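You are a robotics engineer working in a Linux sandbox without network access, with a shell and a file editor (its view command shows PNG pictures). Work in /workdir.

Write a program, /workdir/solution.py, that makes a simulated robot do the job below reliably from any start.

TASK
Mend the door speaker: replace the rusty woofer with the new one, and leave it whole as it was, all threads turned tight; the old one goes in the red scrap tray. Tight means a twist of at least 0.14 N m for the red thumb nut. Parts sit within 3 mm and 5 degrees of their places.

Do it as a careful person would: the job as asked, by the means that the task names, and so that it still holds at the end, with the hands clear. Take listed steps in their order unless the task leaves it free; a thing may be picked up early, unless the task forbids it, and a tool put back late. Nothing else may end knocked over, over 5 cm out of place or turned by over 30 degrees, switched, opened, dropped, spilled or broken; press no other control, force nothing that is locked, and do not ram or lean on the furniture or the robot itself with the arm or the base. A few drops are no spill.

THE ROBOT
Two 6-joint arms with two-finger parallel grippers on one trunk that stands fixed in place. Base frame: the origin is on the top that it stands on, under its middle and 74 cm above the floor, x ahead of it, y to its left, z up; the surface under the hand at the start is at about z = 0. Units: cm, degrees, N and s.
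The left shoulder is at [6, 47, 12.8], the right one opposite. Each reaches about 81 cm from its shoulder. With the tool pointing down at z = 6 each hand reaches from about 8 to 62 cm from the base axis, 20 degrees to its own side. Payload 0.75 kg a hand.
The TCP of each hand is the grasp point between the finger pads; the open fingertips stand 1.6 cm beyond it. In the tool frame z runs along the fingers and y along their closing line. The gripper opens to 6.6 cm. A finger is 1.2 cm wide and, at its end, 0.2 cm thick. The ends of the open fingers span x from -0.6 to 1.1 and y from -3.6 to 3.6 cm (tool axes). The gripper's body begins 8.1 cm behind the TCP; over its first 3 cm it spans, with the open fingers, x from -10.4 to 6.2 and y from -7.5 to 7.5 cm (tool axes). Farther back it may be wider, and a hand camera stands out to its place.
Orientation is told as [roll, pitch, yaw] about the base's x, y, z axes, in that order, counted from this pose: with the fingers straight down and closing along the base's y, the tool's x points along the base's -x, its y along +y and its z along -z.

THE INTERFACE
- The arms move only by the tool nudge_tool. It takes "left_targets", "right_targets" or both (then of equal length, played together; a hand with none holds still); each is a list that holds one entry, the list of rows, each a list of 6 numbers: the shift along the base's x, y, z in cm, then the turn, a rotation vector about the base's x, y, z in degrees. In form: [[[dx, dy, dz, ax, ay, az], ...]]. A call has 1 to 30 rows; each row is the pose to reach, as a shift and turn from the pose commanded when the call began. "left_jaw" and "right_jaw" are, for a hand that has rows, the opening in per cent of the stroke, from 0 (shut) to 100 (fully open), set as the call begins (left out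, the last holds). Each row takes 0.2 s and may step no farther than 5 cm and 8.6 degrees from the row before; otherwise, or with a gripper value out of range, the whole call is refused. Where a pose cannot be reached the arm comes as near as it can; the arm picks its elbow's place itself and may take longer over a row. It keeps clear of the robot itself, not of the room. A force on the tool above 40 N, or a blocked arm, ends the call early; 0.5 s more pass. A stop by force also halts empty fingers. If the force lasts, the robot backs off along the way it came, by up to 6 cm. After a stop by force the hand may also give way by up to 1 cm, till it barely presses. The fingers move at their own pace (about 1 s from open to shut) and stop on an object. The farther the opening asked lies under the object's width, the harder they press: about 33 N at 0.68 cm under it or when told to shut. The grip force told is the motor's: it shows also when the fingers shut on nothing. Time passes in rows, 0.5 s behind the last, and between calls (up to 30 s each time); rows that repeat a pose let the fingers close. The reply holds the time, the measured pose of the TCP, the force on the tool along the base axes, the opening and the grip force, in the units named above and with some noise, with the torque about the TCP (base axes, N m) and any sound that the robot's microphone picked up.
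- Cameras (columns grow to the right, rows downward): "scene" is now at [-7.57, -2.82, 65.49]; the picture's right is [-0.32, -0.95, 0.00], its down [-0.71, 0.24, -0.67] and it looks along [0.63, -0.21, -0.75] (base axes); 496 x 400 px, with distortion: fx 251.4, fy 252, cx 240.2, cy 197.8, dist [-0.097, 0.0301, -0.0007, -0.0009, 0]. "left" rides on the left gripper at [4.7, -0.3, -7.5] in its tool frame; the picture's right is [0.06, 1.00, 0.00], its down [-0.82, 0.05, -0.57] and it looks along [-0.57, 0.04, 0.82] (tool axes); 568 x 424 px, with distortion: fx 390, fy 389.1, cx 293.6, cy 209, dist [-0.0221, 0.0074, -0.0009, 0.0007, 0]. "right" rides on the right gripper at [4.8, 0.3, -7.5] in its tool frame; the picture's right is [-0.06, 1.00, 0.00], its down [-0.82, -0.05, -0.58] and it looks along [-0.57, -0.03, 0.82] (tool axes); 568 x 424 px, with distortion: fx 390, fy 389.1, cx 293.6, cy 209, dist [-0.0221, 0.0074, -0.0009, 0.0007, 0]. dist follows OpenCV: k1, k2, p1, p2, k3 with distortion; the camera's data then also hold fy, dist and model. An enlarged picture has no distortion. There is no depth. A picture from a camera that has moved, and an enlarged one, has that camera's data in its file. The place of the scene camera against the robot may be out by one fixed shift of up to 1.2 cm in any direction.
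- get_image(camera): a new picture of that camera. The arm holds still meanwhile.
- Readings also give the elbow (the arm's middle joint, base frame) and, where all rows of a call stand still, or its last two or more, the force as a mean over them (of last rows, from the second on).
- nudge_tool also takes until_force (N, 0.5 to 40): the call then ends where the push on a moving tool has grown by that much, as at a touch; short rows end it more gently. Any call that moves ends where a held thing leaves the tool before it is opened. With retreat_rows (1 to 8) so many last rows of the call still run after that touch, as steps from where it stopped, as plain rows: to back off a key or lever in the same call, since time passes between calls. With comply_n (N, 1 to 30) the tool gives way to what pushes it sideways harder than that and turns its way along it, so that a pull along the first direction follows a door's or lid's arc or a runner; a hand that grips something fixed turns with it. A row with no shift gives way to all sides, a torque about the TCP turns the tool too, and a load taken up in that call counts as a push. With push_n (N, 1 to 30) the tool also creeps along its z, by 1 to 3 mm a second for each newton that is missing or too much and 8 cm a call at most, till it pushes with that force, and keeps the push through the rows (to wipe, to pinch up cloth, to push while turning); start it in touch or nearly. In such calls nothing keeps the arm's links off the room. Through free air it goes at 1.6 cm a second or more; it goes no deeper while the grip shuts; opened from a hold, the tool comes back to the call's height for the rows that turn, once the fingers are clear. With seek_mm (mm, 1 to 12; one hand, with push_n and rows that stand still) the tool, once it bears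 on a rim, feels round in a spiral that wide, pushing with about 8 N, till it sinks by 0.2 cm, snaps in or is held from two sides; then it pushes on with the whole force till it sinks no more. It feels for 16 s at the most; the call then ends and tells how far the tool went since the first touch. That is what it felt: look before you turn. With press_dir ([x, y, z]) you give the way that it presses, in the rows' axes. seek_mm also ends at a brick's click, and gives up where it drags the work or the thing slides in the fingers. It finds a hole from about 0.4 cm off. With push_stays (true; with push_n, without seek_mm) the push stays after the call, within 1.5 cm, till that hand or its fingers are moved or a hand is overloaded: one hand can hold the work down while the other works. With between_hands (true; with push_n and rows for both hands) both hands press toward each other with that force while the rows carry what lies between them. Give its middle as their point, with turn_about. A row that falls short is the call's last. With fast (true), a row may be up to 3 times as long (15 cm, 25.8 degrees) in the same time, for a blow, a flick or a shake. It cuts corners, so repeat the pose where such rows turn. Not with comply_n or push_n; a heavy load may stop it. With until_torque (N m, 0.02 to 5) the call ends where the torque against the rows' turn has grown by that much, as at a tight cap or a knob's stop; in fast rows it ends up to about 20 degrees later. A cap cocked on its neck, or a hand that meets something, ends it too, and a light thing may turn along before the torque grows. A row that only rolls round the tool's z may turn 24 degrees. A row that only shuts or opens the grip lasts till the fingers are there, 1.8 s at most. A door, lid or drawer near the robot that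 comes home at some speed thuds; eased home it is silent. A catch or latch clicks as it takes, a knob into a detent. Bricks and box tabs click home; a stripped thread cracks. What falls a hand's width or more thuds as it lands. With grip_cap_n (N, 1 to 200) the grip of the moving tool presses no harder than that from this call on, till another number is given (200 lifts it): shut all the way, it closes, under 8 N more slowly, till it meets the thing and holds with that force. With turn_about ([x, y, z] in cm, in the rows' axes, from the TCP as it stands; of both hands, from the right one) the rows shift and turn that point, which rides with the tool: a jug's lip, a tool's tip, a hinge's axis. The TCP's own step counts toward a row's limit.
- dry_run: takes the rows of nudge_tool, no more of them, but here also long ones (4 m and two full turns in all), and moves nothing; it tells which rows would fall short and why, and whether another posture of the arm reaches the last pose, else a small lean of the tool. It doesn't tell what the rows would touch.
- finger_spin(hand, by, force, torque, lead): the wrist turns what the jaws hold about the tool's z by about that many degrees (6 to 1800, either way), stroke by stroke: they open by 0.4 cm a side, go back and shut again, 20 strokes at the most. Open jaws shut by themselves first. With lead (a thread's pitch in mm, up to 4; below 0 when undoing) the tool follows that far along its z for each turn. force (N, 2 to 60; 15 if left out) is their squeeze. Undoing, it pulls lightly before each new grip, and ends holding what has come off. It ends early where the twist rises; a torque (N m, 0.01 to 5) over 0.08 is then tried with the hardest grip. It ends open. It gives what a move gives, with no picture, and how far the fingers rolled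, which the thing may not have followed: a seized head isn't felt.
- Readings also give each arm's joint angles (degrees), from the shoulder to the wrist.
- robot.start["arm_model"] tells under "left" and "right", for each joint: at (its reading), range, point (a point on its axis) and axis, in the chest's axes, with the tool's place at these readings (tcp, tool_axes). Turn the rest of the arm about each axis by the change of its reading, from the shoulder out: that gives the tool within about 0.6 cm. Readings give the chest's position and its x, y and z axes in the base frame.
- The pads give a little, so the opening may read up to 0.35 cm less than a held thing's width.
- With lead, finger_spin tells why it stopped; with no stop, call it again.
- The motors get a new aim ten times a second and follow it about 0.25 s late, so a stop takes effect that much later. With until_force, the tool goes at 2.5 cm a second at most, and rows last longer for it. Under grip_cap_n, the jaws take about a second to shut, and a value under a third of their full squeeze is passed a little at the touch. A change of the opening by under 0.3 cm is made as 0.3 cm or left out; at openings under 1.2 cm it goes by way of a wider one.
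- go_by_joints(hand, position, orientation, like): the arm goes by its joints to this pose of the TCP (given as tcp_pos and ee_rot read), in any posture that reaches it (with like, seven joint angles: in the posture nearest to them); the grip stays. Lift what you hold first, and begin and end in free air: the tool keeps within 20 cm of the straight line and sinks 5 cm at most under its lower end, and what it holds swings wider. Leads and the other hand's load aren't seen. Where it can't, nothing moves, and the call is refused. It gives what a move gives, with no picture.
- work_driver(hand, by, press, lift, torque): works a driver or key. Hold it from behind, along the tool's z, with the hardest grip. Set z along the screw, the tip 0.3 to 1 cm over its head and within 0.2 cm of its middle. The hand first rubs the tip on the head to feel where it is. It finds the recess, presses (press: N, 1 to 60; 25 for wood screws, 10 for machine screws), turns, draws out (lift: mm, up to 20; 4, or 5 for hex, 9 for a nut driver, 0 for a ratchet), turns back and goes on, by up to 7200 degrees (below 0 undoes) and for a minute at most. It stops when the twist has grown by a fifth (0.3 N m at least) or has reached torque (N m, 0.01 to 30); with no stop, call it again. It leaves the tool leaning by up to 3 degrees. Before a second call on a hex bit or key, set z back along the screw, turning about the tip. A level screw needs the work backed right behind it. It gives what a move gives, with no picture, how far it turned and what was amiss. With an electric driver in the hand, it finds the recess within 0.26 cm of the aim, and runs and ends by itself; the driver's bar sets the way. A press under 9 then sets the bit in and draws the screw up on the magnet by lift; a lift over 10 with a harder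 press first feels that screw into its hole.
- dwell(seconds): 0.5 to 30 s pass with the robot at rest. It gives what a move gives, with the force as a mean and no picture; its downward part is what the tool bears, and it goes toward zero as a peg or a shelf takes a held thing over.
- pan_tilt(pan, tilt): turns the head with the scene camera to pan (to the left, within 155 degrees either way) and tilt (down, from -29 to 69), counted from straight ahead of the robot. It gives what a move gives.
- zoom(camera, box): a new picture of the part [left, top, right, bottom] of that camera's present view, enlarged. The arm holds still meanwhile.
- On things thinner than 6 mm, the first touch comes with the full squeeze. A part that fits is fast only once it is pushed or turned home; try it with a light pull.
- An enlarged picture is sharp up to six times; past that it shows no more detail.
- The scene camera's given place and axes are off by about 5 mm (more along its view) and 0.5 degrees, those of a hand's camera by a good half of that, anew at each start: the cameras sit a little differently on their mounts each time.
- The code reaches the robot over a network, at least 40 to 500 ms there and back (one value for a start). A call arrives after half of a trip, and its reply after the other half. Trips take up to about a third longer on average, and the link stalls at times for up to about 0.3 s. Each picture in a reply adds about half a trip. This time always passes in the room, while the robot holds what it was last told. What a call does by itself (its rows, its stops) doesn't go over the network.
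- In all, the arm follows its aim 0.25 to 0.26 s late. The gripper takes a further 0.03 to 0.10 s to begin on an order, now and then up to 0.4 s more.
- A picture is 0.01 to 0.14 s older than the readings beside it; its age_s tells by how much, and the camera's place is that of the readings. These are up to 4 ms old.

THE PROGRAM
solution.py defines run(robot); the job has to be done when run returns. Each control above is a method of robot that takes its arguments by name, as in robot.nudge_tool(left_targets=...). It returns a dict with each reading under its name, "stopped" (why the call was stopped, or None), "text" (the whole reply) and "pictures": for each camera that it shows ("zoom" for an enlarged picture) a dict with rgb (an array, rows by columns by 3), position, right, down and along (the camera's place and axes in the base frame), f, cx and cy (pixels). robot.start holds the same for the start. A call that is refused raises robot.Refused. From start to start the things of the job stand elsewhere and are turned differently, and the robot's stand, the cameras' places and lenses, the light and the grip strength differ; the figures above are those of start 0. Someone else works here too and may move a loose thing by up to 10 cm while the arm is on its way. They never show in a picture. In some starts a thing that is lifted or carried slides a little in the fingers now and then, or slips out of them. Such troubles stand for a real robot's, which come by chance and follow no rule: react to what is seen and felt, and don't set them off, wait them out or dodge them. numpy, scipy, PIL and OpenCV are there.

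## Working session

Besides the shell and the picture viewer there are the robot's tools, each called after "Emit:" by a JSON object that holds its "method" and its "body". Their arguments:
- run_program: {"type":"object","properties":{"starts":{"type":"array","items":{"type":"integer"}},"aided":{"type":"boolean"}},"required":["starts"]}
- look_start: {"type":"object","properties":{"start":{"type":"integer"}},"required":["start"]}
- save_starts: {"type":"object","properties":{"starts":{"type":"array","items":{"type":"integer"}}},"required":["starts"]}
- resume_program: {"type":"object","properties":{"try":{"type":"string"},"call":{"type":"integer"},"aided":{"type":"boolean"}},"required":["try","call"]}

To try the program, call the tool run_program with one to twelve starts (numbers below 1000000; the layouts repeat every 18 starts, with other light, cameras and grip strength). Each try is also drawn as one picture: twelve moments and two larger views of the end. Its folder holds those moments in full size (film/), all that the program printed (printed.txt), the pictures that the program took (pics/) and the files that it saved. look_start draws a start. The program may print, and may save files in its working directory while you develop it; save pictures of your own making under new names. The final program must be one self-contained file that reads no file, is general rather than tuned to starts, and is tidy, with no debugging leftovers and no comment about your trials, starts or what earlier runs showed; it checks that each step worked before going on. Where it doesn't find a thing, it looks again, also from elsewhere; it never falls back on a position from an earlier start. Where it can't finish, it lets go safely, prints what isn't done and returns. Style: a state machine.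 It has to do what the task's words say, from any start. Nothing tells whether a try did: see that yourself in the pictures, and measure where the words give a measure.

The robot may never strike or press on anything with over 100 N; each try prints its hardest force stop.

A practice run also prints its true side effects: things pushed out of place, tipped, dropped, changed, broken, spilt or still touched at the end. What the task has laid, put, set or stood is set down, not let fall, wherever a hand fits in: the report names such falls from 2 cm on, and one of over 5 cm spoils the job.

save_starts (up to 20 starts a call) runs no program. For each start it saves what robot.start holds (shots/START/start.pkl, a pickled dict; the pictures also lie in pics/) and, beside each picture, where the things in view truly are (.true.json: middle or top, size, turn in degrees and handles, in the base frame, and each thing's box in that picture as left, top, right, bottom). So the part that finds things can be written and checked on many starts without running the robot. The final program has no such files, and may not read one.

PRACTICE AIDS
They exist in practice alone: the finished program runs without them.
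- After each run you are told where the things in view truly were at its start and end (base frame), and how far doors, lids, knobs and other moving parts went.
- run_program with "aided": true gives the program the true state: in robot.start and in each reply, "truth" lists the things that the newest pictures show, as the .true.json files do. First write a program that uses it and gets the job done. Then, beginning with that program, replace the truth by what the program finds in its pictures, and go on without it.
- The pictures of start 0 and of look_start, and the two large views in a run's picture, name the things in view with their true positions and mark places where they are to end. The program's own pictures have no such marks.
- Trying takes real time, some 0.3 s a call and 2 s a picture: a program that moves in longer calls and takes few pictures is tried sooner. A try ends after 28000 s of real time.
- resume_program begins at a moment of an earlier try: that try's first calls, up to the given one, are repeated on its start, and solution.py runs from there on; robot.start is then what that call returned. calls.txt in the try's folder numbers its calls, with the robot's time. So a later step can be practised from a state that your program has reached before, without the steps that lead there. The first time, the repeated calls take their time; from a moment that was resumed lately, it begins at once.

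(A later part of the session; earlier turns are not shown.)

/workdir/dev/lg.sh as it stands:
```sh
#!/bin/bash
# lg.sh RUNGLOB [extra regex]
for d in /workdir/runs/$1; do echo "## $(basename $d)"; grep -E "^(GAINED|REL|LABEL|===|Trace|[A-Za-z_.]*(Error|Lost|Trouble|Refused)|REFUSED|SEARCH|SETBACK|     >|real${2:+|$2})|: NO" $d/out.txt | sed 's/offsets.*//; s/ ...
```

```bash
cd /workdir && for s in 13 5; do W=120 dev/lg.sh "029_start$s" | sed "s/np.float64//g" | grep -v "stops so far" | grep -E "^(##|===|GAINED|SEARCH [0-9]{2,3} )" | tr '\n' ';' | sed 's/=== //g; s/call //g'; echo; done; grep -hE "^REL (tight|bear)" runs/029_*/out.txt | sed "s/np.float64//g; s/  */ /g" | cut -c1-190 | head -70
```

```text
## 029_start13;survey 0 t 0.0 ;SEARCH 11 scene new woofer True [ 36.68 14.75 1.2 -0. -0. -148.91];SEARCH 15 scene new woofer True [ 36.77 14.77 1.2 -0.01 0. -148.94];calibrate 15 t 5.5 ;fetch 35 t 69.7 ;uncover 58 t 107.1 ;GAINED 2.2;park_cover 90 t 169.2 ;SEARCH 106 scene tray False ;undo 106 t 189.7 ;GAINED 1.07;park_nut 164 t 307.9 ;undo 174 t 319.8 ;GAINED 1.14;park_nut 229 t 446.0 ;scrap 241 t 458.9 ;GAINED 1.96;seat 275 t 514.7 ;start_nut 311 t 569.3 ;tighten 330 t 608.6 ;start_nut 464 t 776.9 ;tighten 497 t 837.9 ;close 561 t 945.3 ;inspect 592 t 994.7 ;end 597 t 1000.6 ;
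## 029_start5;survey 0 t 0.0 ;SEARCH 11 scene new woofer True [ 27.74 12.23 1.2 -0. -0. -103.28];SEARCH 15 scene new woofer True [ 27.78 12.25 1.2 -0. 0. -103.22];calibrate 15 t 5.2 ;fetch 35 t 72.6 ;uncover 54 t 102.9 ;GAINED 2.16;park_cover 77 t 157.5 ;undo 94 t 185.2 ;GAINED 1.09;park_nut 156 t 323.7 ;undo 168 t 336.4 ;GAINED 1.22;park_nut 227 t 476.1 ;scrap 239 t 489.9 ;GAINED 2.18;seat 266 t 541.3 ;start_nut 296 t 595.1 ;tighten 317 t 631.6 ;start_nut 379 t 741.6 ;tighten 400 t 788.2 ;close 466 t 902.7 ;inspect 497 t 961.9 ;end 502 t 969.2 ;
REL bear 0.05 right nut [ 0. -0. 0.06 0. 0. 0. ] [([33.4, -21.9, 5.9], -143.0, 0), ([33.5, -15.1, 3.5], -91.0, 0)]
REL tight True right nut [ 0. -0. 0.01 0. 0. 0. ] [([33.4, -21.9, 5.8], 0.0, 0), ([33.5, -15.1, 3.5], -91.0, 0)]
REL bear 0.02 left nut [-0. 0. 0.06 0. 0. 0. ] [([33.2, -8.3, 5.9], -159.0, 0), ([33.2, -15.1, 3.5], -90.0, 0)]
REL tight True left nut [ 0. -0. 0.02 0. 0. 0. ] [([33.2, -8.4, 5.9], -4.0, 0), ([33.2, -15.2, 3.5], -90.0, 0)]
REL bear 0.04 right nut [-0. -0. 0.06 0. -0. -0. ] [([33.6, -21.7, 5.9], -141.0, 0), ([33.7, -14.9, 3.5], -91.0, 0)]
REL tight True right nut [ 0. 0. 0.02 0. -0. -0. ] [([33.6, -21.7, 5.8], 1.0, 0), ([33.7, -14.9, 3.5], -91.0, 0)]
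REL bear 0.04 left nut [-0. -0. 0.06 -0. -0. -0. ] [([33.6, -8.1, 5.9], -160.0, 0), ([33.6, -14.9, 3.5], -90.0, 0)]
REL tight True left nut [ 0. -0. 0.02 -0. -0. -0. ] [([33.6, -8.1, 5.9], -8.0, 0), ([33.6, -14.9, 3.5], -90.0, 0)]
REL bear 0.04 right nut [ 0. 0. 0.07 -0. -0. -0. ] [([28.7, -21.7, 5.9], -158.0, 0), ([28.8, -14.9, 3.5], -90.0, 0)]
REL tight True right nut [ 0. 0. 0.02 -0. -0. -0. ] [([28.7, -21.7, 5.8], -18.0, 0), ([28.8, -14.9, 3.5], -90.0, 0)]
REL bear 0.04 left nut [0. 0. 0.07 0. 0. 0. ] [([28.5, -8.3, 5.9], -147.0, 0), ([28.6, -15.1, 3.5], -90.0, 0)]
REL tight True left nut [0. 0. 0.02 0. 0. 0. ] [([28.5, -8.3, 5.9], 2.0, 0), ([28.6, -15.1, 3.5], -89.0, 0)]
REL bear 0.06 right nut [ 0. 0. 0.24 -0. 0. -0. ] [([33.6, -16.9, 6.1], -101.0, 0), ([33.6, -10.1, 3.5], -90.0, 0)]
REL tight False right nut [ 0. 0. 0.16 -0. 0. -0. ] [([33.4, -17.1, 6.0], -83.0, 0), ([33.5, -10.3, 3.5], -91.0, 0)]
REL bear 0.06 right nut [-0. 0. 0.16 -0. -0. -0. ] [([33.4, -17.1, 6.0], -83.0, 0), ([33.5, -10.3, 3.5], -91.0, 0)]
REL tight False right nut [-0. -0. 0.08 -0. -0. -0. ] [([33.3, -17.3, 5.9], -64.0, 0), ([33.5, -10.5, 3.5], -91.0, 0)]
REL bear 0.06 right nut [0. 0. 0.08 0. 0. 0. ] [([33.3, -17.3, 5.9], -65.0, 0), ([33.5, -10.5, 3.5], -91.0, 0)]
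REL tight True right nut [ 0. -0. 0.01 0. 0. 0. ] [([33.3, -17.5, 5.8], -27.0, 0), ([33.4, -10.7, 3.5], -91.0, 0)]
REL bear 0.05 left nut [ 0. 0. 0.06 0. -0. -0. ] [([33.1, -4.0, 5.9], -150.0, 0), ([33.1, -10.8, 3.5], -90.0, 0)]
REL tight True left nut [ 0. 0. 0.02 0. -0. -0. ] [([33.0, -4.1, 5.9], 1.0, 0), ([33.0, -10.9, 3.5], -90.0, 0)]
REL bear 0.02 right nut [-0. 0. 0.06 -0. 0. -0. ] [([28.6, -21.8, 5.9], -150.0, 0), ([28.7, -15.0, 3.5], -90.0, 0)]
REL tight True right nut [ 0. 0. 0.01 -0. 0. -0. ] [([28.6, -21.8, 5.8], -9.0, 0), ([28.6, -15.0, 3.5], -90.0, 0)]
REL bear 0.06 left nut [ 0. 0. 0.06 -0. -0. -0. ] [([28.6, -8.2, 5.9], -153.0, 0), ([28.6, -15.0, 3.5], -90.0, 0)]
REL tight True left nut [ 0. 0. 0.01 -0. -0. -0. ] [([28.7, -8.2, 5.9], -13.0, 0), ([28.6, -15.0, 3.5], -90.0, 0)]
REL bear 0.08 right nut [ 0. 0. 0.06 0. -0. 0. ] [([28.2, -22.1, 5.9], -161.0, 0), ([28.4, -15.3, 3.5], -92.0, 0)]
REL tight True right nut [ 0. 0. 0.01 0. -0. 0. ] [([28.2, -22.1, 5.8], -28.0, 0), ([28.4, -15.3, 3.5], -92.0, 0)]
REL bear 0.06 left nut [-0. -0. 0.06 0. -0. 0. ] [([28.3, -8.6, 5.9], -152.0, 0), ([28.2, -15.4, 3.5], -91.0, 0)]
REL tight True left nut [-0. 0. 0.02 0. -0. 0. ] [([28.4, -8.6, 5.9], -11.0, 0), ([28.3, -15.4, 3.5], -91.0, 0)]
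REL bear 0.04 right nut [ 0. -0. 0.07 -0. -0. 0. ] [([33.4, -21.9, 5.9], -146.0, 0), ([33.6, -15.1, 3.5], -91.0, 0)]
REL tight True right nut [ 0. -0. 0.01 -0. -0. 0. ] [([33.4, -21.9, 5.8], -10.0, 0), ([33.5, -15.1, 3.5], -91.0, 0)]
REL bear 0.04 left nut [ 0. 0. 0.07 -0. -0. 0. ] [([33.6, -8.2, 5.9], -150.0, 0), ([33.5, -15.0, 3.5], -91.0, 0)]
REL tight True left nut [ 0. -0. 0.02 -0. -0. 0. ] [([33.6, -8.2, 5.9], -10.0, 0), ([33.5, -15.0, 3.5], -91.0, 0)]
REL bear 0.05 right nut [-0. -0. 0.06 -0. -0. 0. ] [([28.7, -21.8, 5.9], -155.0, 0), ([28.7, -15.0, 3.5], -90.0, 0)]
REL tight True right nut [-0. 0. 0.01 -0. -0. 0. ] [([28.7, -21.8, 5.8], -16.0, 0), ([28.7, -15.0, 3.5], -90.0, 0)]
REL bear 0.05 left nut [-0. 0. 0.06 0. 0. 0. ] [([28.6, -8.2, 5.9], -154.0, 0), ([28.6, -15.0, 3.5], -90.0, 0)]
REL tight True left nut [-0. -0. 0.02 0. 0. 0. ] [([28.6, -8.2, 5.9], 0.0, 0), ([28.6, -15.0, 3.5], -90.0, 0)]
REL bear 0.04 right nut [ 0. -0. 0.07 0. 0. -0. ] [([28.6, -22.1, 5.9], -158.0, 0), ([28.6, -15.3, 3.5], -91.0, 0)]
REL tight True right nut [ 0. -0. 0.02 0. 0. -0. ] [([28.6, -22.0, 5.8], -9.0, 0), ([28.7, -15.2, 3.5], -91.0, 0)]
REL bear 0.07 left nut [ 0. -0. 0.07 0. 0. -0. ] [([28.7, -8.5, 5.9], -145.0, 0), ([28.6, -15.3, 3.5], -90.0, 0)]
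REL tight True left nut [-0. 0. 0.01 0. 0. -0. ] [([28.7, -8.5, 5.8], -15.0, 0), ([28.6, -15.3, 3.5], -90.0, 0)]
REL bear 0.06 right nut [ 0. 0. 0.06 0. -0. 0. ] [([33.1, -22.0, 5.9], -148.0, 0), ([33.3, -15.2, 3.5], -92.0, 0)]
REL tight True right nut [ 0. 0. 0.01 0. -0. 0. ] [([33.1, -22.0, 5.8], -16.0, 0), ([33.3, -15.2, 3.5], -92.0, 0)]
REL bear 0.07 left nut [-0. 0. 0.07 0. -0. 0. ] [([33.0, -8.4, 5.9], -153.0, 0), ([33.0, -15.2, 3.5], -91.0, 0)]
REL tight True left nut [-0. 0. 0.02 0. -0. 0. ] [([33.0, -8.4, 5.9], -13.0, 0), ([33.0, -15.2, 3.5], -91.0, 0)]
REL bear 0.07 right nut [ 0. -0. 0.06 -0. -0. -0. ] [([33.2, -16.7, 5.9], -162.0, 0), ([33.4, -9.9, 3.5], -91.0, 0)]
REL tight True right nut [ 0. -0. 0.01 -0. -0. -0. ] [([33.3, -16.7, 5.8], -29.0, 0), ([33.4, -9.9, 3.5], -91.0, 0)]
REL bear 0.06 left nut [0. 0. 0.06 0. 0. 0. ] [([33.3, -3.1, 5.9], -151.0, 0), ([33.3, -9.9, 3.5], -91.0, 0)]
REL tight True left nut [0. 0. 0.02 0. 0. 0. ] [([33.1, -3.2, 5.9], -8.0, 0), ([33.1, -10.0, 3.5], -90.0, 0)]
REL bear 0.05 right nut [ 0. 0. 0.08 0. -0. 0. ] [([33.2, -22.0, 5.9], -75.0, 0), ([33.4, -15.2, 3.5], -92.0, 0)]
REL tight True right nut [-0. 0. 0.01 0. -0. 0. ] [([33.2, -22.0, 5.8], -17.0, 0), ([33.4, -15.2, 3.5], -92.0, 0)]
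REL bear 0.06 left nut [-0. 0. 0.06 -0. -0. 0. ] [([33.6, -8.3, 5.9], -154.0, 0), ([33.4, -15.1, 3.5], -92.0, 0)]
REL tight True left nut [ 0. 0. 0.02 -0. -0. 0. ] [([33.6, -8.3, 5.9], -14.0, 0), ([33.4, -15.1, 3.5], -92.0, 0)]
```

```bash
cd /workdir && sed -n '/^=== close call 462/,/^ 496/p' runs/029_start15/out.txt | grep -v "stops so far" | sed "s/np.float64//g; s/  */ /g" | cut -c1-230 | head -60; sed -n '/^=== recover/,/^ 586/p' runs/029_start15/out.txt | grep -v "stops so far" | sed "s/np.float64//g; s/  */ /g" | cut -c1-230
```

```text
=== close call 462 t 745.4 offsets [ 0.7 0.62 -0.79 -1.17 -0.68 0.9 ] [-1.49 0.45 -0.29 1.44 1.46 1.24]
 463 t747.0 nudge_ r {'rows': 3, 'to': [-0.08, -0.11, 2.47, -0.02, 0.04, 0.04], 'right_jaw': 60.6060606060606} p [28.5, -9.23, 12.82] [0.1, 1.1, 2.9] F [0.1, 1.1, -6.9] Tz 0.05 w 4.02 0.0 
 miss [-0.03 -0.16 -0.04 0.19 -0.11 0.01] dq [ 0. -1.21 -3.01 0. 4.22 -0.01] e [-0.08 -0.41 0.7 0.01 -0.51 -0.1 ]
 464 t752.0 nudge_ r {'rows': 22, 'to': [-19.85, -14.67, -1.83, -1.32, -0.88, 87.09], 'right_jaw': 60.6060606060606} p [8.7, -23.52, 12.66] [1.2, 0.9, 89.7] F [2.0, 8.0, 0.1] Tz -0.01 w 4.02 0.1 
 miss [-0.13 -0.05 -0.11 -0.21 -0.01 -0.19] dq [ 23.46 -36.99 44.27 0.14 -6.94 -63.69] e [ 0.33 0.09 0.16 -0.03 -0.05 0.53]
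 see 465 right cover: ok 94/124 d[-0. -0.06 0.03 0.01 0.04 0.07] 96/125 d[ 0.01 -0.07 0.02 0.04 0.04 0.19] -> [ 9.04 -22.84 -0. 0. 0.01 90.13]
 466 t753.9 nudge_ r {'rows': 5, 'to': [0.26, 0.23, -2.7, -0.49, 0.05, 0.07]} p [8.87, -23.33, 10.53] [1.1, 0.4, 90.2] F [0.0, 1.1, 4.9] Tz -0.02 w 4.02 0.1 
 miss [-0.03 0.14 0.07 0.33 -0.08 0.34] dq [-0.46 1.87 2.93 0.03 -4.96 -0.72] e [ 0.15 -0.02 -0.13 -0.04 -0.19 -0.18]
 see 467 right cover: ok 91/120 d[ 0.02 -0. 0.02 0.06 0.02 0.03] 91/120 d[ 0.03 -0. 0.01 0.07 0.03 0.11] -> [ 9.04 -22.83 -0. 0. 0.01 90.17]
 468 t755.8 nudge_ r {'rows': 5, 'to': [0.05, -0.15, -2.45, -0.38, 0.07, -0.91]} p [8.89, -23.52, 8.2] [1.1, 0.4, 89.7] F [-0.6, 1.2, 4.9] Tz 0.02 w 4.02 0.0 
 miss [-0.03 -0.05 0.11 0.35 -0.08 -0.09] dq [-0.19 2.51 3. 0.09 -5.16 0.09] e [ 0.07 -0.48 0.19 -0.03 -0.07 0.18]
 469 t756.8 nudge_ r {'rows': 2, 'to': [0.06, 0.03, -0.32, -0.45, 0.0, 0.31]} p [8.94, -23.55, 7.82] [1.1, 0.9, 89.6] F [-1.4, -0.9, 3.5] Tz 0.0 w 4.02 0.1 
 miss [ 0.02 -0.07 -0.06 -0.06 -0.08 -0.17] dq [-0.07 0.76 0. 0.03 -0.31 -0.16] e [-0.01 -0.03 0.17 -0.1 -0.09 0.21]
 470 t757.7 nudge_ r {'rows': 2, 'to': [-0.08, 0.11, 0.15, 0.57, -0.0, 0.33]} p [8.92, -23.52, 7.77] [1.4, 0.9, 89.7] F [1.1, -1.1, 2.6] Tz 0.0 w 4.02 0.1 
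 miss [-0. -0.04 -0.05 -0.2 0.25 -0.06] dq [ 0. -0. 0. 0.09 -0.19 -0.21] e [-0.19 0.14 -0.02 0.25 0.12 -0.26]
 471 t759.1 nudge_ r {'rows': 2, 'to': [0.0, 0.0, 0.0, 0.0, 0.0, 0.0], 'right_jaw': 0.0} p [8.91, -23.51, 7.79] [1.4, 0.8, 89.7] F [-1.0, -1.7, 5.9] Tz 0.02 w 1.35 32.4 
 472 t760.7 nudge_ r {'rows': 5, 'to': [0.03, 0.27, 2.21, 1.44, -0.17, 0.06]} p [8.8, -23.65, 9.0] [1.4, 1.0, 89.7] F [0.6, 1.0, -9.1] Tz -0.05 w 1.35 32.6 
 miss [-0.1 -0.15 -0.28 -0.21 -0.03 -0.06] dq [-0. -1.64 -1.76 -0.01 3.4 0.02] e [ 0.24 0.12 0.5 -0.06 -0.43 0.31]
 see 473 right cover: ok 47/62 d[-0.03 0.01 0.04 0.09 -0.09 0.03] 45/62 d[-0.03 0.01 0.04 0.09 -0.09 0.03] -> right hand [-0.02 -0.03 7.81 0.14 -0.14 -0.11]
 474 t763.0 nudge_ r {'rows': 7, 'to': [-0.09, -0.22, 5.81, 0.02, 0.11, 0.04]} p [8.76, -23.72, 14.85] [1.4, 1.0, 89.8] F [0.4, 2.1, -7.8] Tz 0.0 w 1.35 32.6 
 miss [-0.01 -0.09 0.1 0. -0.12 -0.15] dq [-0.02 -4.62 -7.88 0. 12.52 0.02] e [ 0.09 -0.26 0.01 -0.12 0.22 0.27]
 475 t765.0 nudge_ r {'rows': 7, 'to': [2.64, 1.13, 2.93, -1.44, 0.5, -24.4]} p [11.42, -22.55, 18.39] [1.1, 1.3, 65.8] F [-2.0, -7.0, -6.2] Tz 0.02 w 1.35 32.9 
 miss [ 0.05 0.02 0.18 0.04 -0.07 -0.21] dq [-5.67 1.58 -7.9 0.1 6.29 18.24] e [-0.07 -0.04 -0.32 -0.05 0.3 0.16]
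 476 t771.6 nudge_ r {'rows': 30, 'to': [15.28, 5.86, 0.03, -2.64, 0.76, -138.26]} p [26.5, -16.67, 18.27] [-1.4, 0.3, -72.2] F [-7.0, -8.7, -4.8] Tz 0.02 w 1.35 32.8 
 477 t774.0 nudge_ r {'rows': 9, 'to': [1.87, 0.81, 0.01, -0.06, 0.44, -17.88]} p [28.59, -15.72, 18.23] [-1.6, 0.0, -90.6] F [-6.7, -9.5, -7.1] Tz 0.01 w 1.35 32.5 
 miss [ 0.15 0.07 -0.11 -0.15 0.09 -0.2 ] dq [-22.89 24.85 -26.77 -0. 1.53 133.34] e [-0.11 0.41 -0.32 -0.01 0.08 0.09]
 478 t775.8 nudge_ r {'rows': 6, 'to': [-0.3, -0.12, -4.91, -0.22, 0.06, 0.41]} p [28.41, -15.71, 13.82] [-1.5, 0.2, -90.2] F [1.9, 0.3, 2.5] Tz 0.03 w 1.35 33.3 
 miss [-0.04 0.09 0.21 0.09 -0. 0.38] dq [ 0.1 1.37 7.2 0.03 -8.71 -0.12] e [ 0.1 -0.05 -0.34 0.05 0.33 -0.28]
 479 t777.0 nudge_ r {'rows': 3, 'to': [0.17, -0.19, -0.51, -0.19, -0.13, -0.58]} p [28.48, -15.75, 13.28] [-1.3, 0.3, -90.6] F [0.7, 1.1, 4.3] Tz 0.01 w 1.35 33.2 
 miss [ 0.03 0.05 -0.03 0.19 -0.2 -0.01] dq [-0.1 0.2 0.73 -0.05 -0.87 0.28] e [ 0.03 -0.04 0.12 -0.05 -0.35 0.05]
 see 481 scene cover: ok 252/261 d[-0.1 -0.2 -0.12 0.07 0.12 -0.34] -> right hand [-0.01 -0.05 7.82 0.12 -0.05 0.16]
 see 481 scene baffle: ok 218/288 d[ 0.06 -0.04 0.01 0.04 -0.01 -0.28] 219/288 d[ 0.06 -0.05 0.02 0.04 -0.04 -0.31] -> [ 28.68 -15.26 1.2 -0.17 0.15 -90.6 ]
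 482 t778.7 nudge_ r {'rows': 2, 'to': [-0.01, -0.11, 0.07, -0.28, 0.17, 0.36]} p [28.47, -15.86, 13.22] [-1.4, 0.1, -90.7] F [-1.2, 0.6, 1.1] Tz -0.05 w 1.35 32.8 
 miss [-0.02 -0.03 -0.06 -0.06 0.04 -0.15] dq [-0.07 0. 0. -0.04 0.15 -0.1 ] e [-0. -0. 0.12 -0. -0.05 0.15]
 483 t780.5 nudge_ r {'rows': 6, 'to': [-0.01, 0.03, -0.84, -0.97, 0.72, -0.12]} p [28.45, -15.85, 12.72] [-1.9, -0.6, -90.7] F [-5.2, -3.4, 2.5] Tz -0.06 w 1.35 33.1 
 miss [-0.02 0.01 0.33 0.31 -0.23 -0. ] dq [0. 1.24 0. 0. 0. 0. ] e [ 0.03 -0.44 -0.08 -0. 0.13 0.04]
 484 t782.0 nudge_ r {'rows': 5, 'to': [-0.03, 0.0, -0.68, -0.82, 0.61, -0.01]} p [28.44, -15.81, 12.68] [-1.9, -0.7, -90.6] F [-4.0, -2.5, 13.3] Tz -0.01 w 1.35 33.2 
 miss [-0.01 0.05 0.63 0.71 -0.6 0.1 ] dq [0. 1.01 0. 0. 0. 0. ] e [ 0.08 -0.89 -0.08 -0.06 0.04 -0. ]
REL tap False cover [ 0.07 -0.11 0.48 -0.39 -0.67 -0.06] [([28.3, -15.4, 8.2], -91.0, 0), ([28.3, -15.4, 3.5], -91.0, 0)]
 485 t783.4 nudge_ r {'rows': 4, 'to': [0.25, 0.29, 3.04, 3.74, -2.57, 0.04]} p [28.51, -15.78, 13.0] [-2.0, -0.4, -90.7] F [-1.0, 0.4, -8.5] Tz -0.03 w 1.35 33.3 
 miss [ 0.02 0.05 -0.34 -0.36 0.5 -0.16] dq [-0.12 -0.82 -0.22 0.06 0.26 -0.2 ] e [-0.07 0.64 -0.19 0.2 0.13 0.04]
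 see 487 scene cover: ok 250/260 d[-0.08 -0.09 -0.06 0.22 0.08 -0.03] -> right hand [-0. -0.05 7.82 0.02 -0. 0.16]
 see 487 scene baffle: ok 220/282 d[ 0.04 -0.01 0.02 0.03 -0.03 -0.05] 220/282 d[ 0.04 -0.01 0.02 0.03 -0.03 -0.06] -> [ 28.67 -15.28 1.21 -0.16 0.11 -90.64]
 488 t785.0 nudge_ r {'rows': 2, 'to': [-0.15, -0.28, -0.24, 0.06, -0.25, 0.11]} p [28.47, -15.8, 13.24] [-1.7, 0.0, -90.7] F [4.9, 11.1, -1.1] Tz -0.11 w 1.35 33.4 
 miss [-0.04 0.05 0.06 -0.22 0.32 -0.11] dq [ 0.01 -0.74 0.63 -0.14 -0.75 -0.08] e [ 0.03 0.23 -0.42 0.13 0.55 0.11]
 489 t786.0 nudge_ r {'rows': 2, 'to': [-0.05, -0.13, -0.2, -0.95, 0.55, 0.16]} p [28.44, -15.82, 13.25] [-1.5, 0.1, -90.6] F [3.5, 7.5, -2.7] Tz -0.14 w 1.35 33.1 
 miss [-0.07 0.03 0.01 0.21 -0.12 -0.02] dq [-0.02 -0. 0. -0.13 0.05 -0.1 ] e [ 0.09 -0.19 0.23 0.03 -0.29 0.1 ]
 490 t787.0 nudge_ r {'rows': 2, 'to': [0.21, 0.16, 0.01, 0.55, -0.47, 0.01]} p [28.45, -15.83, 13.22] [-1.5, 0.1, -90.6] F [3.4, 9.2, 0.2] Tz -0.16 w 1.35 32.9 
 miss [-0.05 0.02 -0.03 -0.01 0.05 -0.02] dq [-0.09 -0. -0. -0.04 -0.03 -0.1 ] e [ 0.07 0.01 0.04 0.04 -0.02 0.08]
 491 t788.0 nudge_ r {'rows': 2, 'to': [0.05, -0.02, 0.0, 0.01, -0.06, 0.02]} p [28.45, -15.84, 13.22] [-1.5, 0.1, -90.6] F [3.6, 7.9, -2.0] Tz -0.13 w 1.35 32.4 
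 miss [-0.05 0.01 0. -0.01 0.05 -0.02] dq [-0.07 0. 0. -0.04 -0.04 -0.08] e [ 0.06 -0.01 0.02 0.04 0.03 0.07]
 492 t789.7 nudge_ r {'rows': 6, 'to': [-0.16, 0.16, -1.98, -2.24, 1.95, -0.24]} p [28.45, -15.82, 12.71] [-1.9, -0.4, -90.6] F [-4.6, -2.3, 7.2] Tz -0.03 w 1.35 32.9 
 miss [-0. 0.02 0.31 0.48 -0.32 -0. ] dq [0. 1.22 0. 0. 0. 0. ] e [ 0. -0.51 0.07 0.03 -0.14 -0.01]
 493 t791.3 nudge_ r {'rows': 5, 'to': [-0.02, -0.0, -0.65, -0.77, 0.61, -0.01]} p [28.46, -15.78, 12.69] [-1.9, -0.4, -90.5] F [-8.2, -7.5, 12.2] Tz -0.05 w 1.35 32.5 
 miss [ 0.01 0.05 0.63 0.78 -0.57 0.1 ] dq [0. 0.97 0. 0. 0. 0. ] e [ 0.02 -0.89 -0.07 -0. -0.01 -0.08]
REL tap False cover [-0.04 -0.09 0.48 -0.28 -0.28 0.08] [([28.3, -15.3, 8.2], -91.0, 0), ([28.3, -15.4, 3.5], -91.0, 0)]
 494 t792.7 nudge_ r {'rows': 4, 'to': [0.12, 0.02, 3.01, 2.97, -2.29, -0.06]} p [28.49, -15.81, 12.97] [-1.9, -0.4, -90.5] F [-0.2, 1.8, -8.4] Tz -0.09 w 1.35 33.0 
 miss [-0.02 0.04 -0.39 -0.28 0.28 0.06] dq [-0.09 -0.66 -0.44 -0.07 0.71 0.01] e [ 0.03 0.5 0.1 0.07 -0.21 -0.06]
 see 496 scene cover: ok 248/259 d[-0.01 -0.06 -0.05 0.1 0.01 -0.07] -> right hand [-0. -0.05 7.83 -0.02 0.01 0.2 ]
 see 496 scene baffle: ok 218/280 d[ 0.03 0.01 0.02 0.03 -0.03 -0.01] 218/280 d[ 0.03 0.01 0.02 0.03 -0.03 -0.01] -> [ 28.68 -15.29 1.22 -0.16 0.08 -90.65]
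=== recover call 577 t 873.9 offsets [ 0.75 0.58 -0.73 -1.21 -0.74 0.97] [-1.49 0.46 -0.3 1.44 1.46 1.24]
 578 t875.3 nudge_ r {'rows': 4, 'to': [0.09, 0.13, 3.24, 2.67, -1.95, 0.04]} p [28.39, -15.83, 13.3] [-2.0, -0.9, -90.5] F [-0.4, 0.6, -7.1] Tz 0.01 w 1.35 32.7 
 miss [-0.06 -0.03 -0.37 -0.4 0.39 -0.04] dq [ 0. -0.53 -1.27 0. 1.8 -0. ] e [-0. 0.43 0.16 0.08 -0.03 0.02]
=== close call 579 t 875.3 offsets [ 0.75 0.58 -0.73 -1.21 -0.74 0.97] [-1.49 0.46 -0.3 1.44 1.46 1.24]
 see 580 right cover: ok 21/62 d[ 0.01 0.04 -0. -0.06 0.02 -0.03] 60/69 d[-0.04 0.05 -0.4 -0.16 0.33 -0.02] -> right hand [ 0.05 -0.01 8.23 0.12 0.39 0.24]
 581 t876.8 nudge_ r {'rows': 2, 'to': [0.04, -0.05, 0.83, 0.27, -0.58, 0.02]} p [28.56, -15.89, 13.98] [-1.3, -0.6, -90.5] F [0.4, 0.2, -8.0] Tz 0.01 w 1.35 33.0 
 miss [ 0.1 -0.04 -0.14 0.03 -0.13 -0.03] dq [ 0.06 -0.71 -0.68 -0.32 0.84 0.12] e [-0.11 0.05 0.21 -0.09 -0.36 -0.06]
 582 t877.8 nudge_ r {'rows': 2, 'to': [-0.21, -0.07, -2.2, -2.08, 1.73, -0.01]} p [28.53, -15.8, 13.67] [-1.6, -0.9, -90.5] F [-0.3, 1.0, 2.7] Tz 0.01 w 1.35 32.7 
 miss [ 0.07 0.05 -0.15 -0.26 0.17 -0.03] dq [ 0.11 0.1 0.19 0.09 -0.18 0.07] e [-0.03 0.42 -0.27 -0.02 0.16 -0. ]
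 see 584 scene cover: ok 245/259 d[ 0.02 0.01 0.09 -0.03 0.14 0.21] -> right hand [ 0.05 -0. 8.22 0.13 0.46 0.08]
 see 584 scene baffle: ok 259/289 d[ 0.01 0.01 0.01 -0. -0.02 -0. ] 259/289 d[ 0.01 0.01 0.01 -0. -0.02 -0. ] -> [ 28.71 -15.32 1.27 -0.2 -0.11 -90.68]
 585 t879.4 nudge_ r {'rows': 2, 'to': [-0.03, -0.12, 0.95, 1.58, -1.5, -0.1]} p [28.45, -15.92, 13.32] [-1.3, -0.7, -90.5] F [7.9, 9.6, -1.1] Tz -0.01 w 1.35 33.2 
 miss [-0.01 -0.08 -0.31 -0.32 0.14 0.16] dq [ 0.07 -0.54 0.8 -0.05 -0.94 0.23] e [-0.02 0.25 0.29 -0.08 -0.19 -0.16]
 586 t880.3 nudge_ r {'rows': 2, 'to': [0.1, 0.29, 0.54, 0.25, 0.08, -0.18]} p [28.49, -15.88, 13.82] [-1.4, -0.8, -90.4] F [-1.8, -1.7, -7.7] Tz 0.0 w 1.35 32.8 
```

```bash
cd /workdir && sed -n '/^=== seat/,/^=== start_nut/p' runs/029_start8/out.txt | grep -v "stops so far" | grep -v "^ *miss" | sed "s/np.float64//g; s/  */ /g" | cut -c1-220 | sed -n '14,75p'
```

```text
 see 288 right board: NO 0/10 d[0. 0. 0. 0. 0. 0.] 0/10 d[0. 0. 0. 0. 0. 0.] -> [ 36.04 -9.43 -0.01 0.01 -0.01 -89.75]
LABEL False
 289 t523.1 nudge_ r {'rows': 3, 'to': [0.0, -0.11, 1.62, -0.02, -0.03, -0.09]} p [15.34, 1.71, 7.05] [-1.1, -1.0, 2.7] F [0.1, 0.8, -10.0] Tz 0.01 w 5.45 32.5 
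 290 t525.5 nudge_ r {'rows': 8, 'to': [2.66, -2.06, 6.08, -1.46, -1.07, 23.69]} p [17.9, 0.06, 13.21] [-2.0, -0.1, 26.5] F [-0.5, 0.0, -10.2] Tz 0.0 w 5.45 33.1 
 291 t532.1 nudge_ r {'rows': 29, 'to': [11.79, -7.6, -0.78, -5.32, -2.92, 114.33]} p [29.71, -7.26, 13.27] [0.9, 2.1, 140.7] F [4.5, 8.0, -5.4] Tz -0.01 w 5.45 32.7 
 292 t535.3 nudge_ r {'rows': 12, 'to': [4.38, -2.78, -2.47, -3.7, 1.62, 42.37]} p [33.98, -10.1, 12.44] [2.7, 0.8, -176.6] F [1.8, 1.6, 0.3] Tz -0.06 w 5.45 33.4 
 293 t536.6 nudge_ r {'rows': 3, 'to': [0.11, 0.01, -1.56, 0.21, 0.0, -0.72]} p [34.16, -10.13, 11.18] [2.5, 0.9, -176.8] F [1.9, 2.5, 1.8] Tz 0.02 w 5.45 33.4 
 294 t538.2 nudge_ r {'rows': 4, 'to': [-0.37, 0.24, -0.61, 0.07, 0.21, 0.37]} p [33.97, -10.09, 10.38] [2.3, 0.6, -177.1] F [2.8, 2.8, 1.4] Tz 0.0 w 5.45 32.7 
 see 295 right new woofer: ok 149/186 d[ 0. -0.01 0.02 -0.11 -0.15 -0.12] 150/186 d[ 0.01 -0.01 0.02 -0.11 -0.16 -0.12] -> right hand [ -0.06 -0.02 4.44 0.61 -0.13 -90.15]
 see 295 right baffle: ok 72/72 d[-0.01 0.01 -0.04 0. 0.01 -0.04] -> [ 34.05 -9.63 1.21 -0.04 -0.19 -89.25]
 296 t540.1 nudge_ r {'rows': 2, 'to': [0.16, -0.06, 0.06, -0.11, -0.44, 0.55]} p [34.05, -10.04, 10.31] [2.3, 0.9, -176.9] F [2.4, 3.5, 0.6] Tz -0.05 w 5.45 32.4 
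 297 t541.3 nudge_ r {'rows': 2, 'to': [0.06, -0.15, -0.0, -0.08, 0.28, -0.06]} p [34.02, -10.08, 10.31] [2.5, 0.8, -176.5] F [-1.0, -0.3, -1.1] Tz -0.03 w 5.45 32.8 
 298 t542.4 nudge_ r {'rows': 2, 'to': [0.04, -0.02, -0.0, 0.08, 0.04, -0.68]} p [34.01, -10.09, 10.28] [2.5, 0.8, -176.7] F [1.1, 2.2, -0.9] Tz 0.04 w 5.45 33.1 
 299 t543.6 nudge_ r {'rows': 2, 'to': [0.11, 0.08, -0.0, 0.34, -0.15, 0.24]} p [34.06, -10.17, 10.23] [2.6, 0.7, -176.8] F [-4.4, -5.6, -4.0] Tz 0.03 w 5.45 33.0 
 300 t545.3 nudge_ r {'rows': 5, 'to': [-0.09, -0.03, -0.65, -0.9, 0.37, 0.15]} p [34.1, -10.14, 9.66] [2.9, 0.3, -176.8] F [-3.7, -3.9, -2.7] Tz 0.0 w 5.45 32.9 
 301 t546.9 nudge_ r {'rows': 4, 'to': [-0.02, -0.02, -0.43, -0.43, 0.32, -0.0]} p [34.09, -10.15, 9.49] [3.0, 0.2, -176.8] F [1.0, 1.5, 1.2] Tz -0.01 w 5.45 32.6 
REL tap True new woofer [ 0.09 -0. 0.86 -0.6 -0.73 -0.09] [([33.8, -9.9, 7.5], -90.0, 1), ([33.8, -9.8, 3.5], -90.0, 0)]
 see 302 right new woofer: ok 143/184 d[-0. 0. 0. -0.01 0.01 0.03] 148/184 d[-0.01 -0. 0. -0.02 0.1 0.1 ] -> right hand [ -0.06 -0.02 4.44 0.62 -0.13 -90.17]
 see 302 right baffle: ok 80/81 d[-0.02 -0.02 0.02 -0. 0.01 0.02] -> [ 34.04 -9.63 1.21 -0.04 -0.19 -89.23]
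 303 t549.8 nudge_ r {'rows': 7, 'to': [-0.09, 0.23, 1.04, 2.74, -2.15, 0.11]} p [34.0, -10.08, 8.92] [2.5, 0.7, -176.8] F [5.7, 8.6, -4.2] Tz 0.01 w 5.45 32.7 
 see 304 right new woofer: ok 162/182 d[-0. 0. -0. 0.01 0. 0.01] 170/182 d[-0.01 0. -0.01 0.1 0.09 0.09] -> right hand [ -0.06 -0.02 4.44 0.61 -0.12 -90.18]
 see 304 right baffle: ok 93/93 d[-0.02 0.01 0. 0.01 0.01 0.03] -> [ 34.04 -9.61 1.21 -0.03 -0.19 -89.2 ]
SETBACK seat Trouble('the new woofer does not go down on the baffle') call 304
=== recover call 304 t 549.8 offsets [-0.24 -0.06 -0.13 1.41 -1.04 2.11] [ 1.16 -0.21 0.57 -2.87 -1.96 1.94]
 305 t551.9 nudge_ r {'rows': 4, 'to': [0.1, 0.12, 1.62, 0.14, -0.13, -0.08]} p [33.99, -10.14, 9.73] [2.8, 0.8, -176.8] F [-0.7, -0.8, -11.1] Tz 0.03 w 5.45 32.9 
=== seat call 308 t 551.9 offsets [-0.24 -0.06 -0.13 1.41 -1.04 2.11] [ 1.16 -0.21 0.57 -2.87 -1.96 1.94]
 see 309 right new woofer: ok 134/186 d[-0. -0. 0. -0.01 0.01 -0. ] 143/186 d[-0.01 -0.01 -0. -0.06 0.13 0.03] -> right hand [ -0.06 -0.02 4.44 0.62 -0.13 -90.18]
 see 309 right board: ok 23/23 d[ 0. 0.03 -0.02 0.06 -0.01 -0.01] -> [ 36.04 -9.43 -0.01 0.01 -0.02 -89.75]
LABEL True
 310 t555.5 nudge_ r {'rows': 3, 'to': [0.1, -0.08, 1.13, 0.46, -0.14, 0.07]} p [33.99, -10.1, 10.82] [2.6, 1.0, -176.9] F [-0.9, -1.5, -10.6] Tz 0.04 w 5.45 33.0 
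 311 t556.9 nudge_ r {'rows': 3, 'to': [-0.12, -0.22, -2.66, -2.03, 1.84, 0.22]} p [34.03, -10.12, 10.55] [2.0, 0.8, -176.6] F [0.9, 2.9, 1.5] Tz -0.01 w 5.45 33.6 
 see 312 right new woofer: ok 152/186 d[ 0. 0. -0. 0.01 -0.02 -0.01] 141/185 d[ 0.01 0.01 0.01 0.12 -0.11 0.04] -> right hand [ -0.06 -0.02 4.44 0.61 -0.14 -90.18]
 see 312 right baffle: ok 71/71 d[ 0.01 -0.01 -0.01 -0.01 0.01 -0.08] -> [ 34.02 -9.62 1.22 -0.04 -0.18 -89.26]
 313 t558.7 nudge_ r {'rows': 2, 'to': [-0.11, 0.13, -0.0, 0.05, -0.57, -0.24]} p [34.05, -10.09, 10.36] [2.0, 1.0, -176.5] F [3.2, 4.3, 1.9] Tz 0.01 w 5.45 33.1 
 314 t560.4 nudge_ r {'rows': 5, 'to': [-0.02, -0.04, -0.78, -0.77, 0.62, 0.23]} p [34.02, -10.08, 9.67] [2.7, 0.6, -176.7] F [-3.2, -5.3, -2.7] Tz -0.04 w 5.45 33.1 
 315 t562.0 nudge_ r {'rows': 4, 'to': [-0.02, -0.02, -0.43, -0.44, 0.32, -0.0]} p [34.0, -10.09, 9.39] [2.9, 0.5, -176.8] F [1.6, 0.8, 1.7] Tz -0.07 w 5.45 32.5 
REL tap True new woofer [ 0.03 -0.05 0.75 -0.34 -0.64 -0.07] [([33.7, -9.8, 7.4], -89.0, 1), ([33.8, -9.8, 3.5], -90.0, 0)]
 see 316 right new woofer: ok 148/183 d[ 0. 0. 0. 0. -0. -0.] 147/183 d[ 0. 0. 0. 0.02 -0. -0.01] -> right hand [ -0.06 -0.02 4.44 0.6 -0.14 -90.17]
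 see 316 right baffle: ok 81/82 d[0. 0.01 0.01 0.01 0. 0.02] -> [ 34.02 -9.62 1.22 -0.03 -0.18 -89.25]
 317 t564.7 nudge_ r {'rows': 6, 'to': [0.12, -0.06, -0.72, 0.86, -0.43, -0.13]} p [34.08, -10.07, 8.72] [2.5, 0.9, -176.6] F [2.8, 2.4, 6.7] Tz 0.06 w 5.45 32.7 
 see 318 right new woofer: ok 147/176 d[ 0. 0. 0. -0.03 -0. 0.01] 155/175 d[-0. -0.03 -0.01 -0.51 0.04 0.01] -> right hand [ -0.06 -0.02 4.44 0.62 -0.16 -90.18]
 see 318 right baffle: ok 92/92 d[ 0.02 0.01 -0.02 0.02 -0.01 -0. ] -> [ 34.03 -9.63 1.22 -0.03 -0.19 -89.25]
 319 t566.3 nudge_ r {'rows': 1, 'to': [0.1, 0.22, 1.18, 0.87, -1.0, 0.04]} p [34.04, -10.09, 8.72] [2.5, 0.7, -176.8] F [-4.9, -6.6, -6.2] Tz -0.01 w 5.45 33.0 
 320 t567.6 nudge_ r {'rows': 2, 'to': [0.0, 0.0, 0.0, 0.0, 0.0, 0.0], 'right_jaw': 90.15151515151516} p [34.1, -10.1, 8.75] [2.6, 0.9, -176.8] F [2.9, 4.4, -1.0] Tz -0.02 w 5.95 0.1 
 321 t569.0 nudge_ r {'rows': 2, 'to': [0.0, 0.0, 0.0, 0.0, 0.0, 0.0], 'right_jaw': 99.99999999999999} p [34.09, -10.07, 8.77] [2.5, 0.9, -176.8] F [1.8, 1.7, -1.5] Tz -0.01 w 6.6 0.2 
 322 t571.1 nudge_ r {'rows': 7, 'to': [-0.1, -0.16, 5.28, 0.59, -0.48, -0.2]} p [34.04, -10.12, 13.25] [2.6, 1.0, -177.0] F [-1.3, -1.9, -7.5] Tz 0.0 w 6.6 0.2 
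 see 323 right baffle: ok 439/502 d[ 0.01 -0.04 -0.03 0.19 0.08 -0.08] 472/503 d[ 0.02 -0.04 -0.03 0.2 0.14 -0.21] -> [ 34. -9.64 1.21 0.06 -0.23 -89.32]
=== start_nut call 326 t 571.1 offsets [-0.24 -0.07 -0.12 1.42 -1.04 2.12] [ 1.16 -0.2 0.56 -2.87 -1.96 1.93]
```

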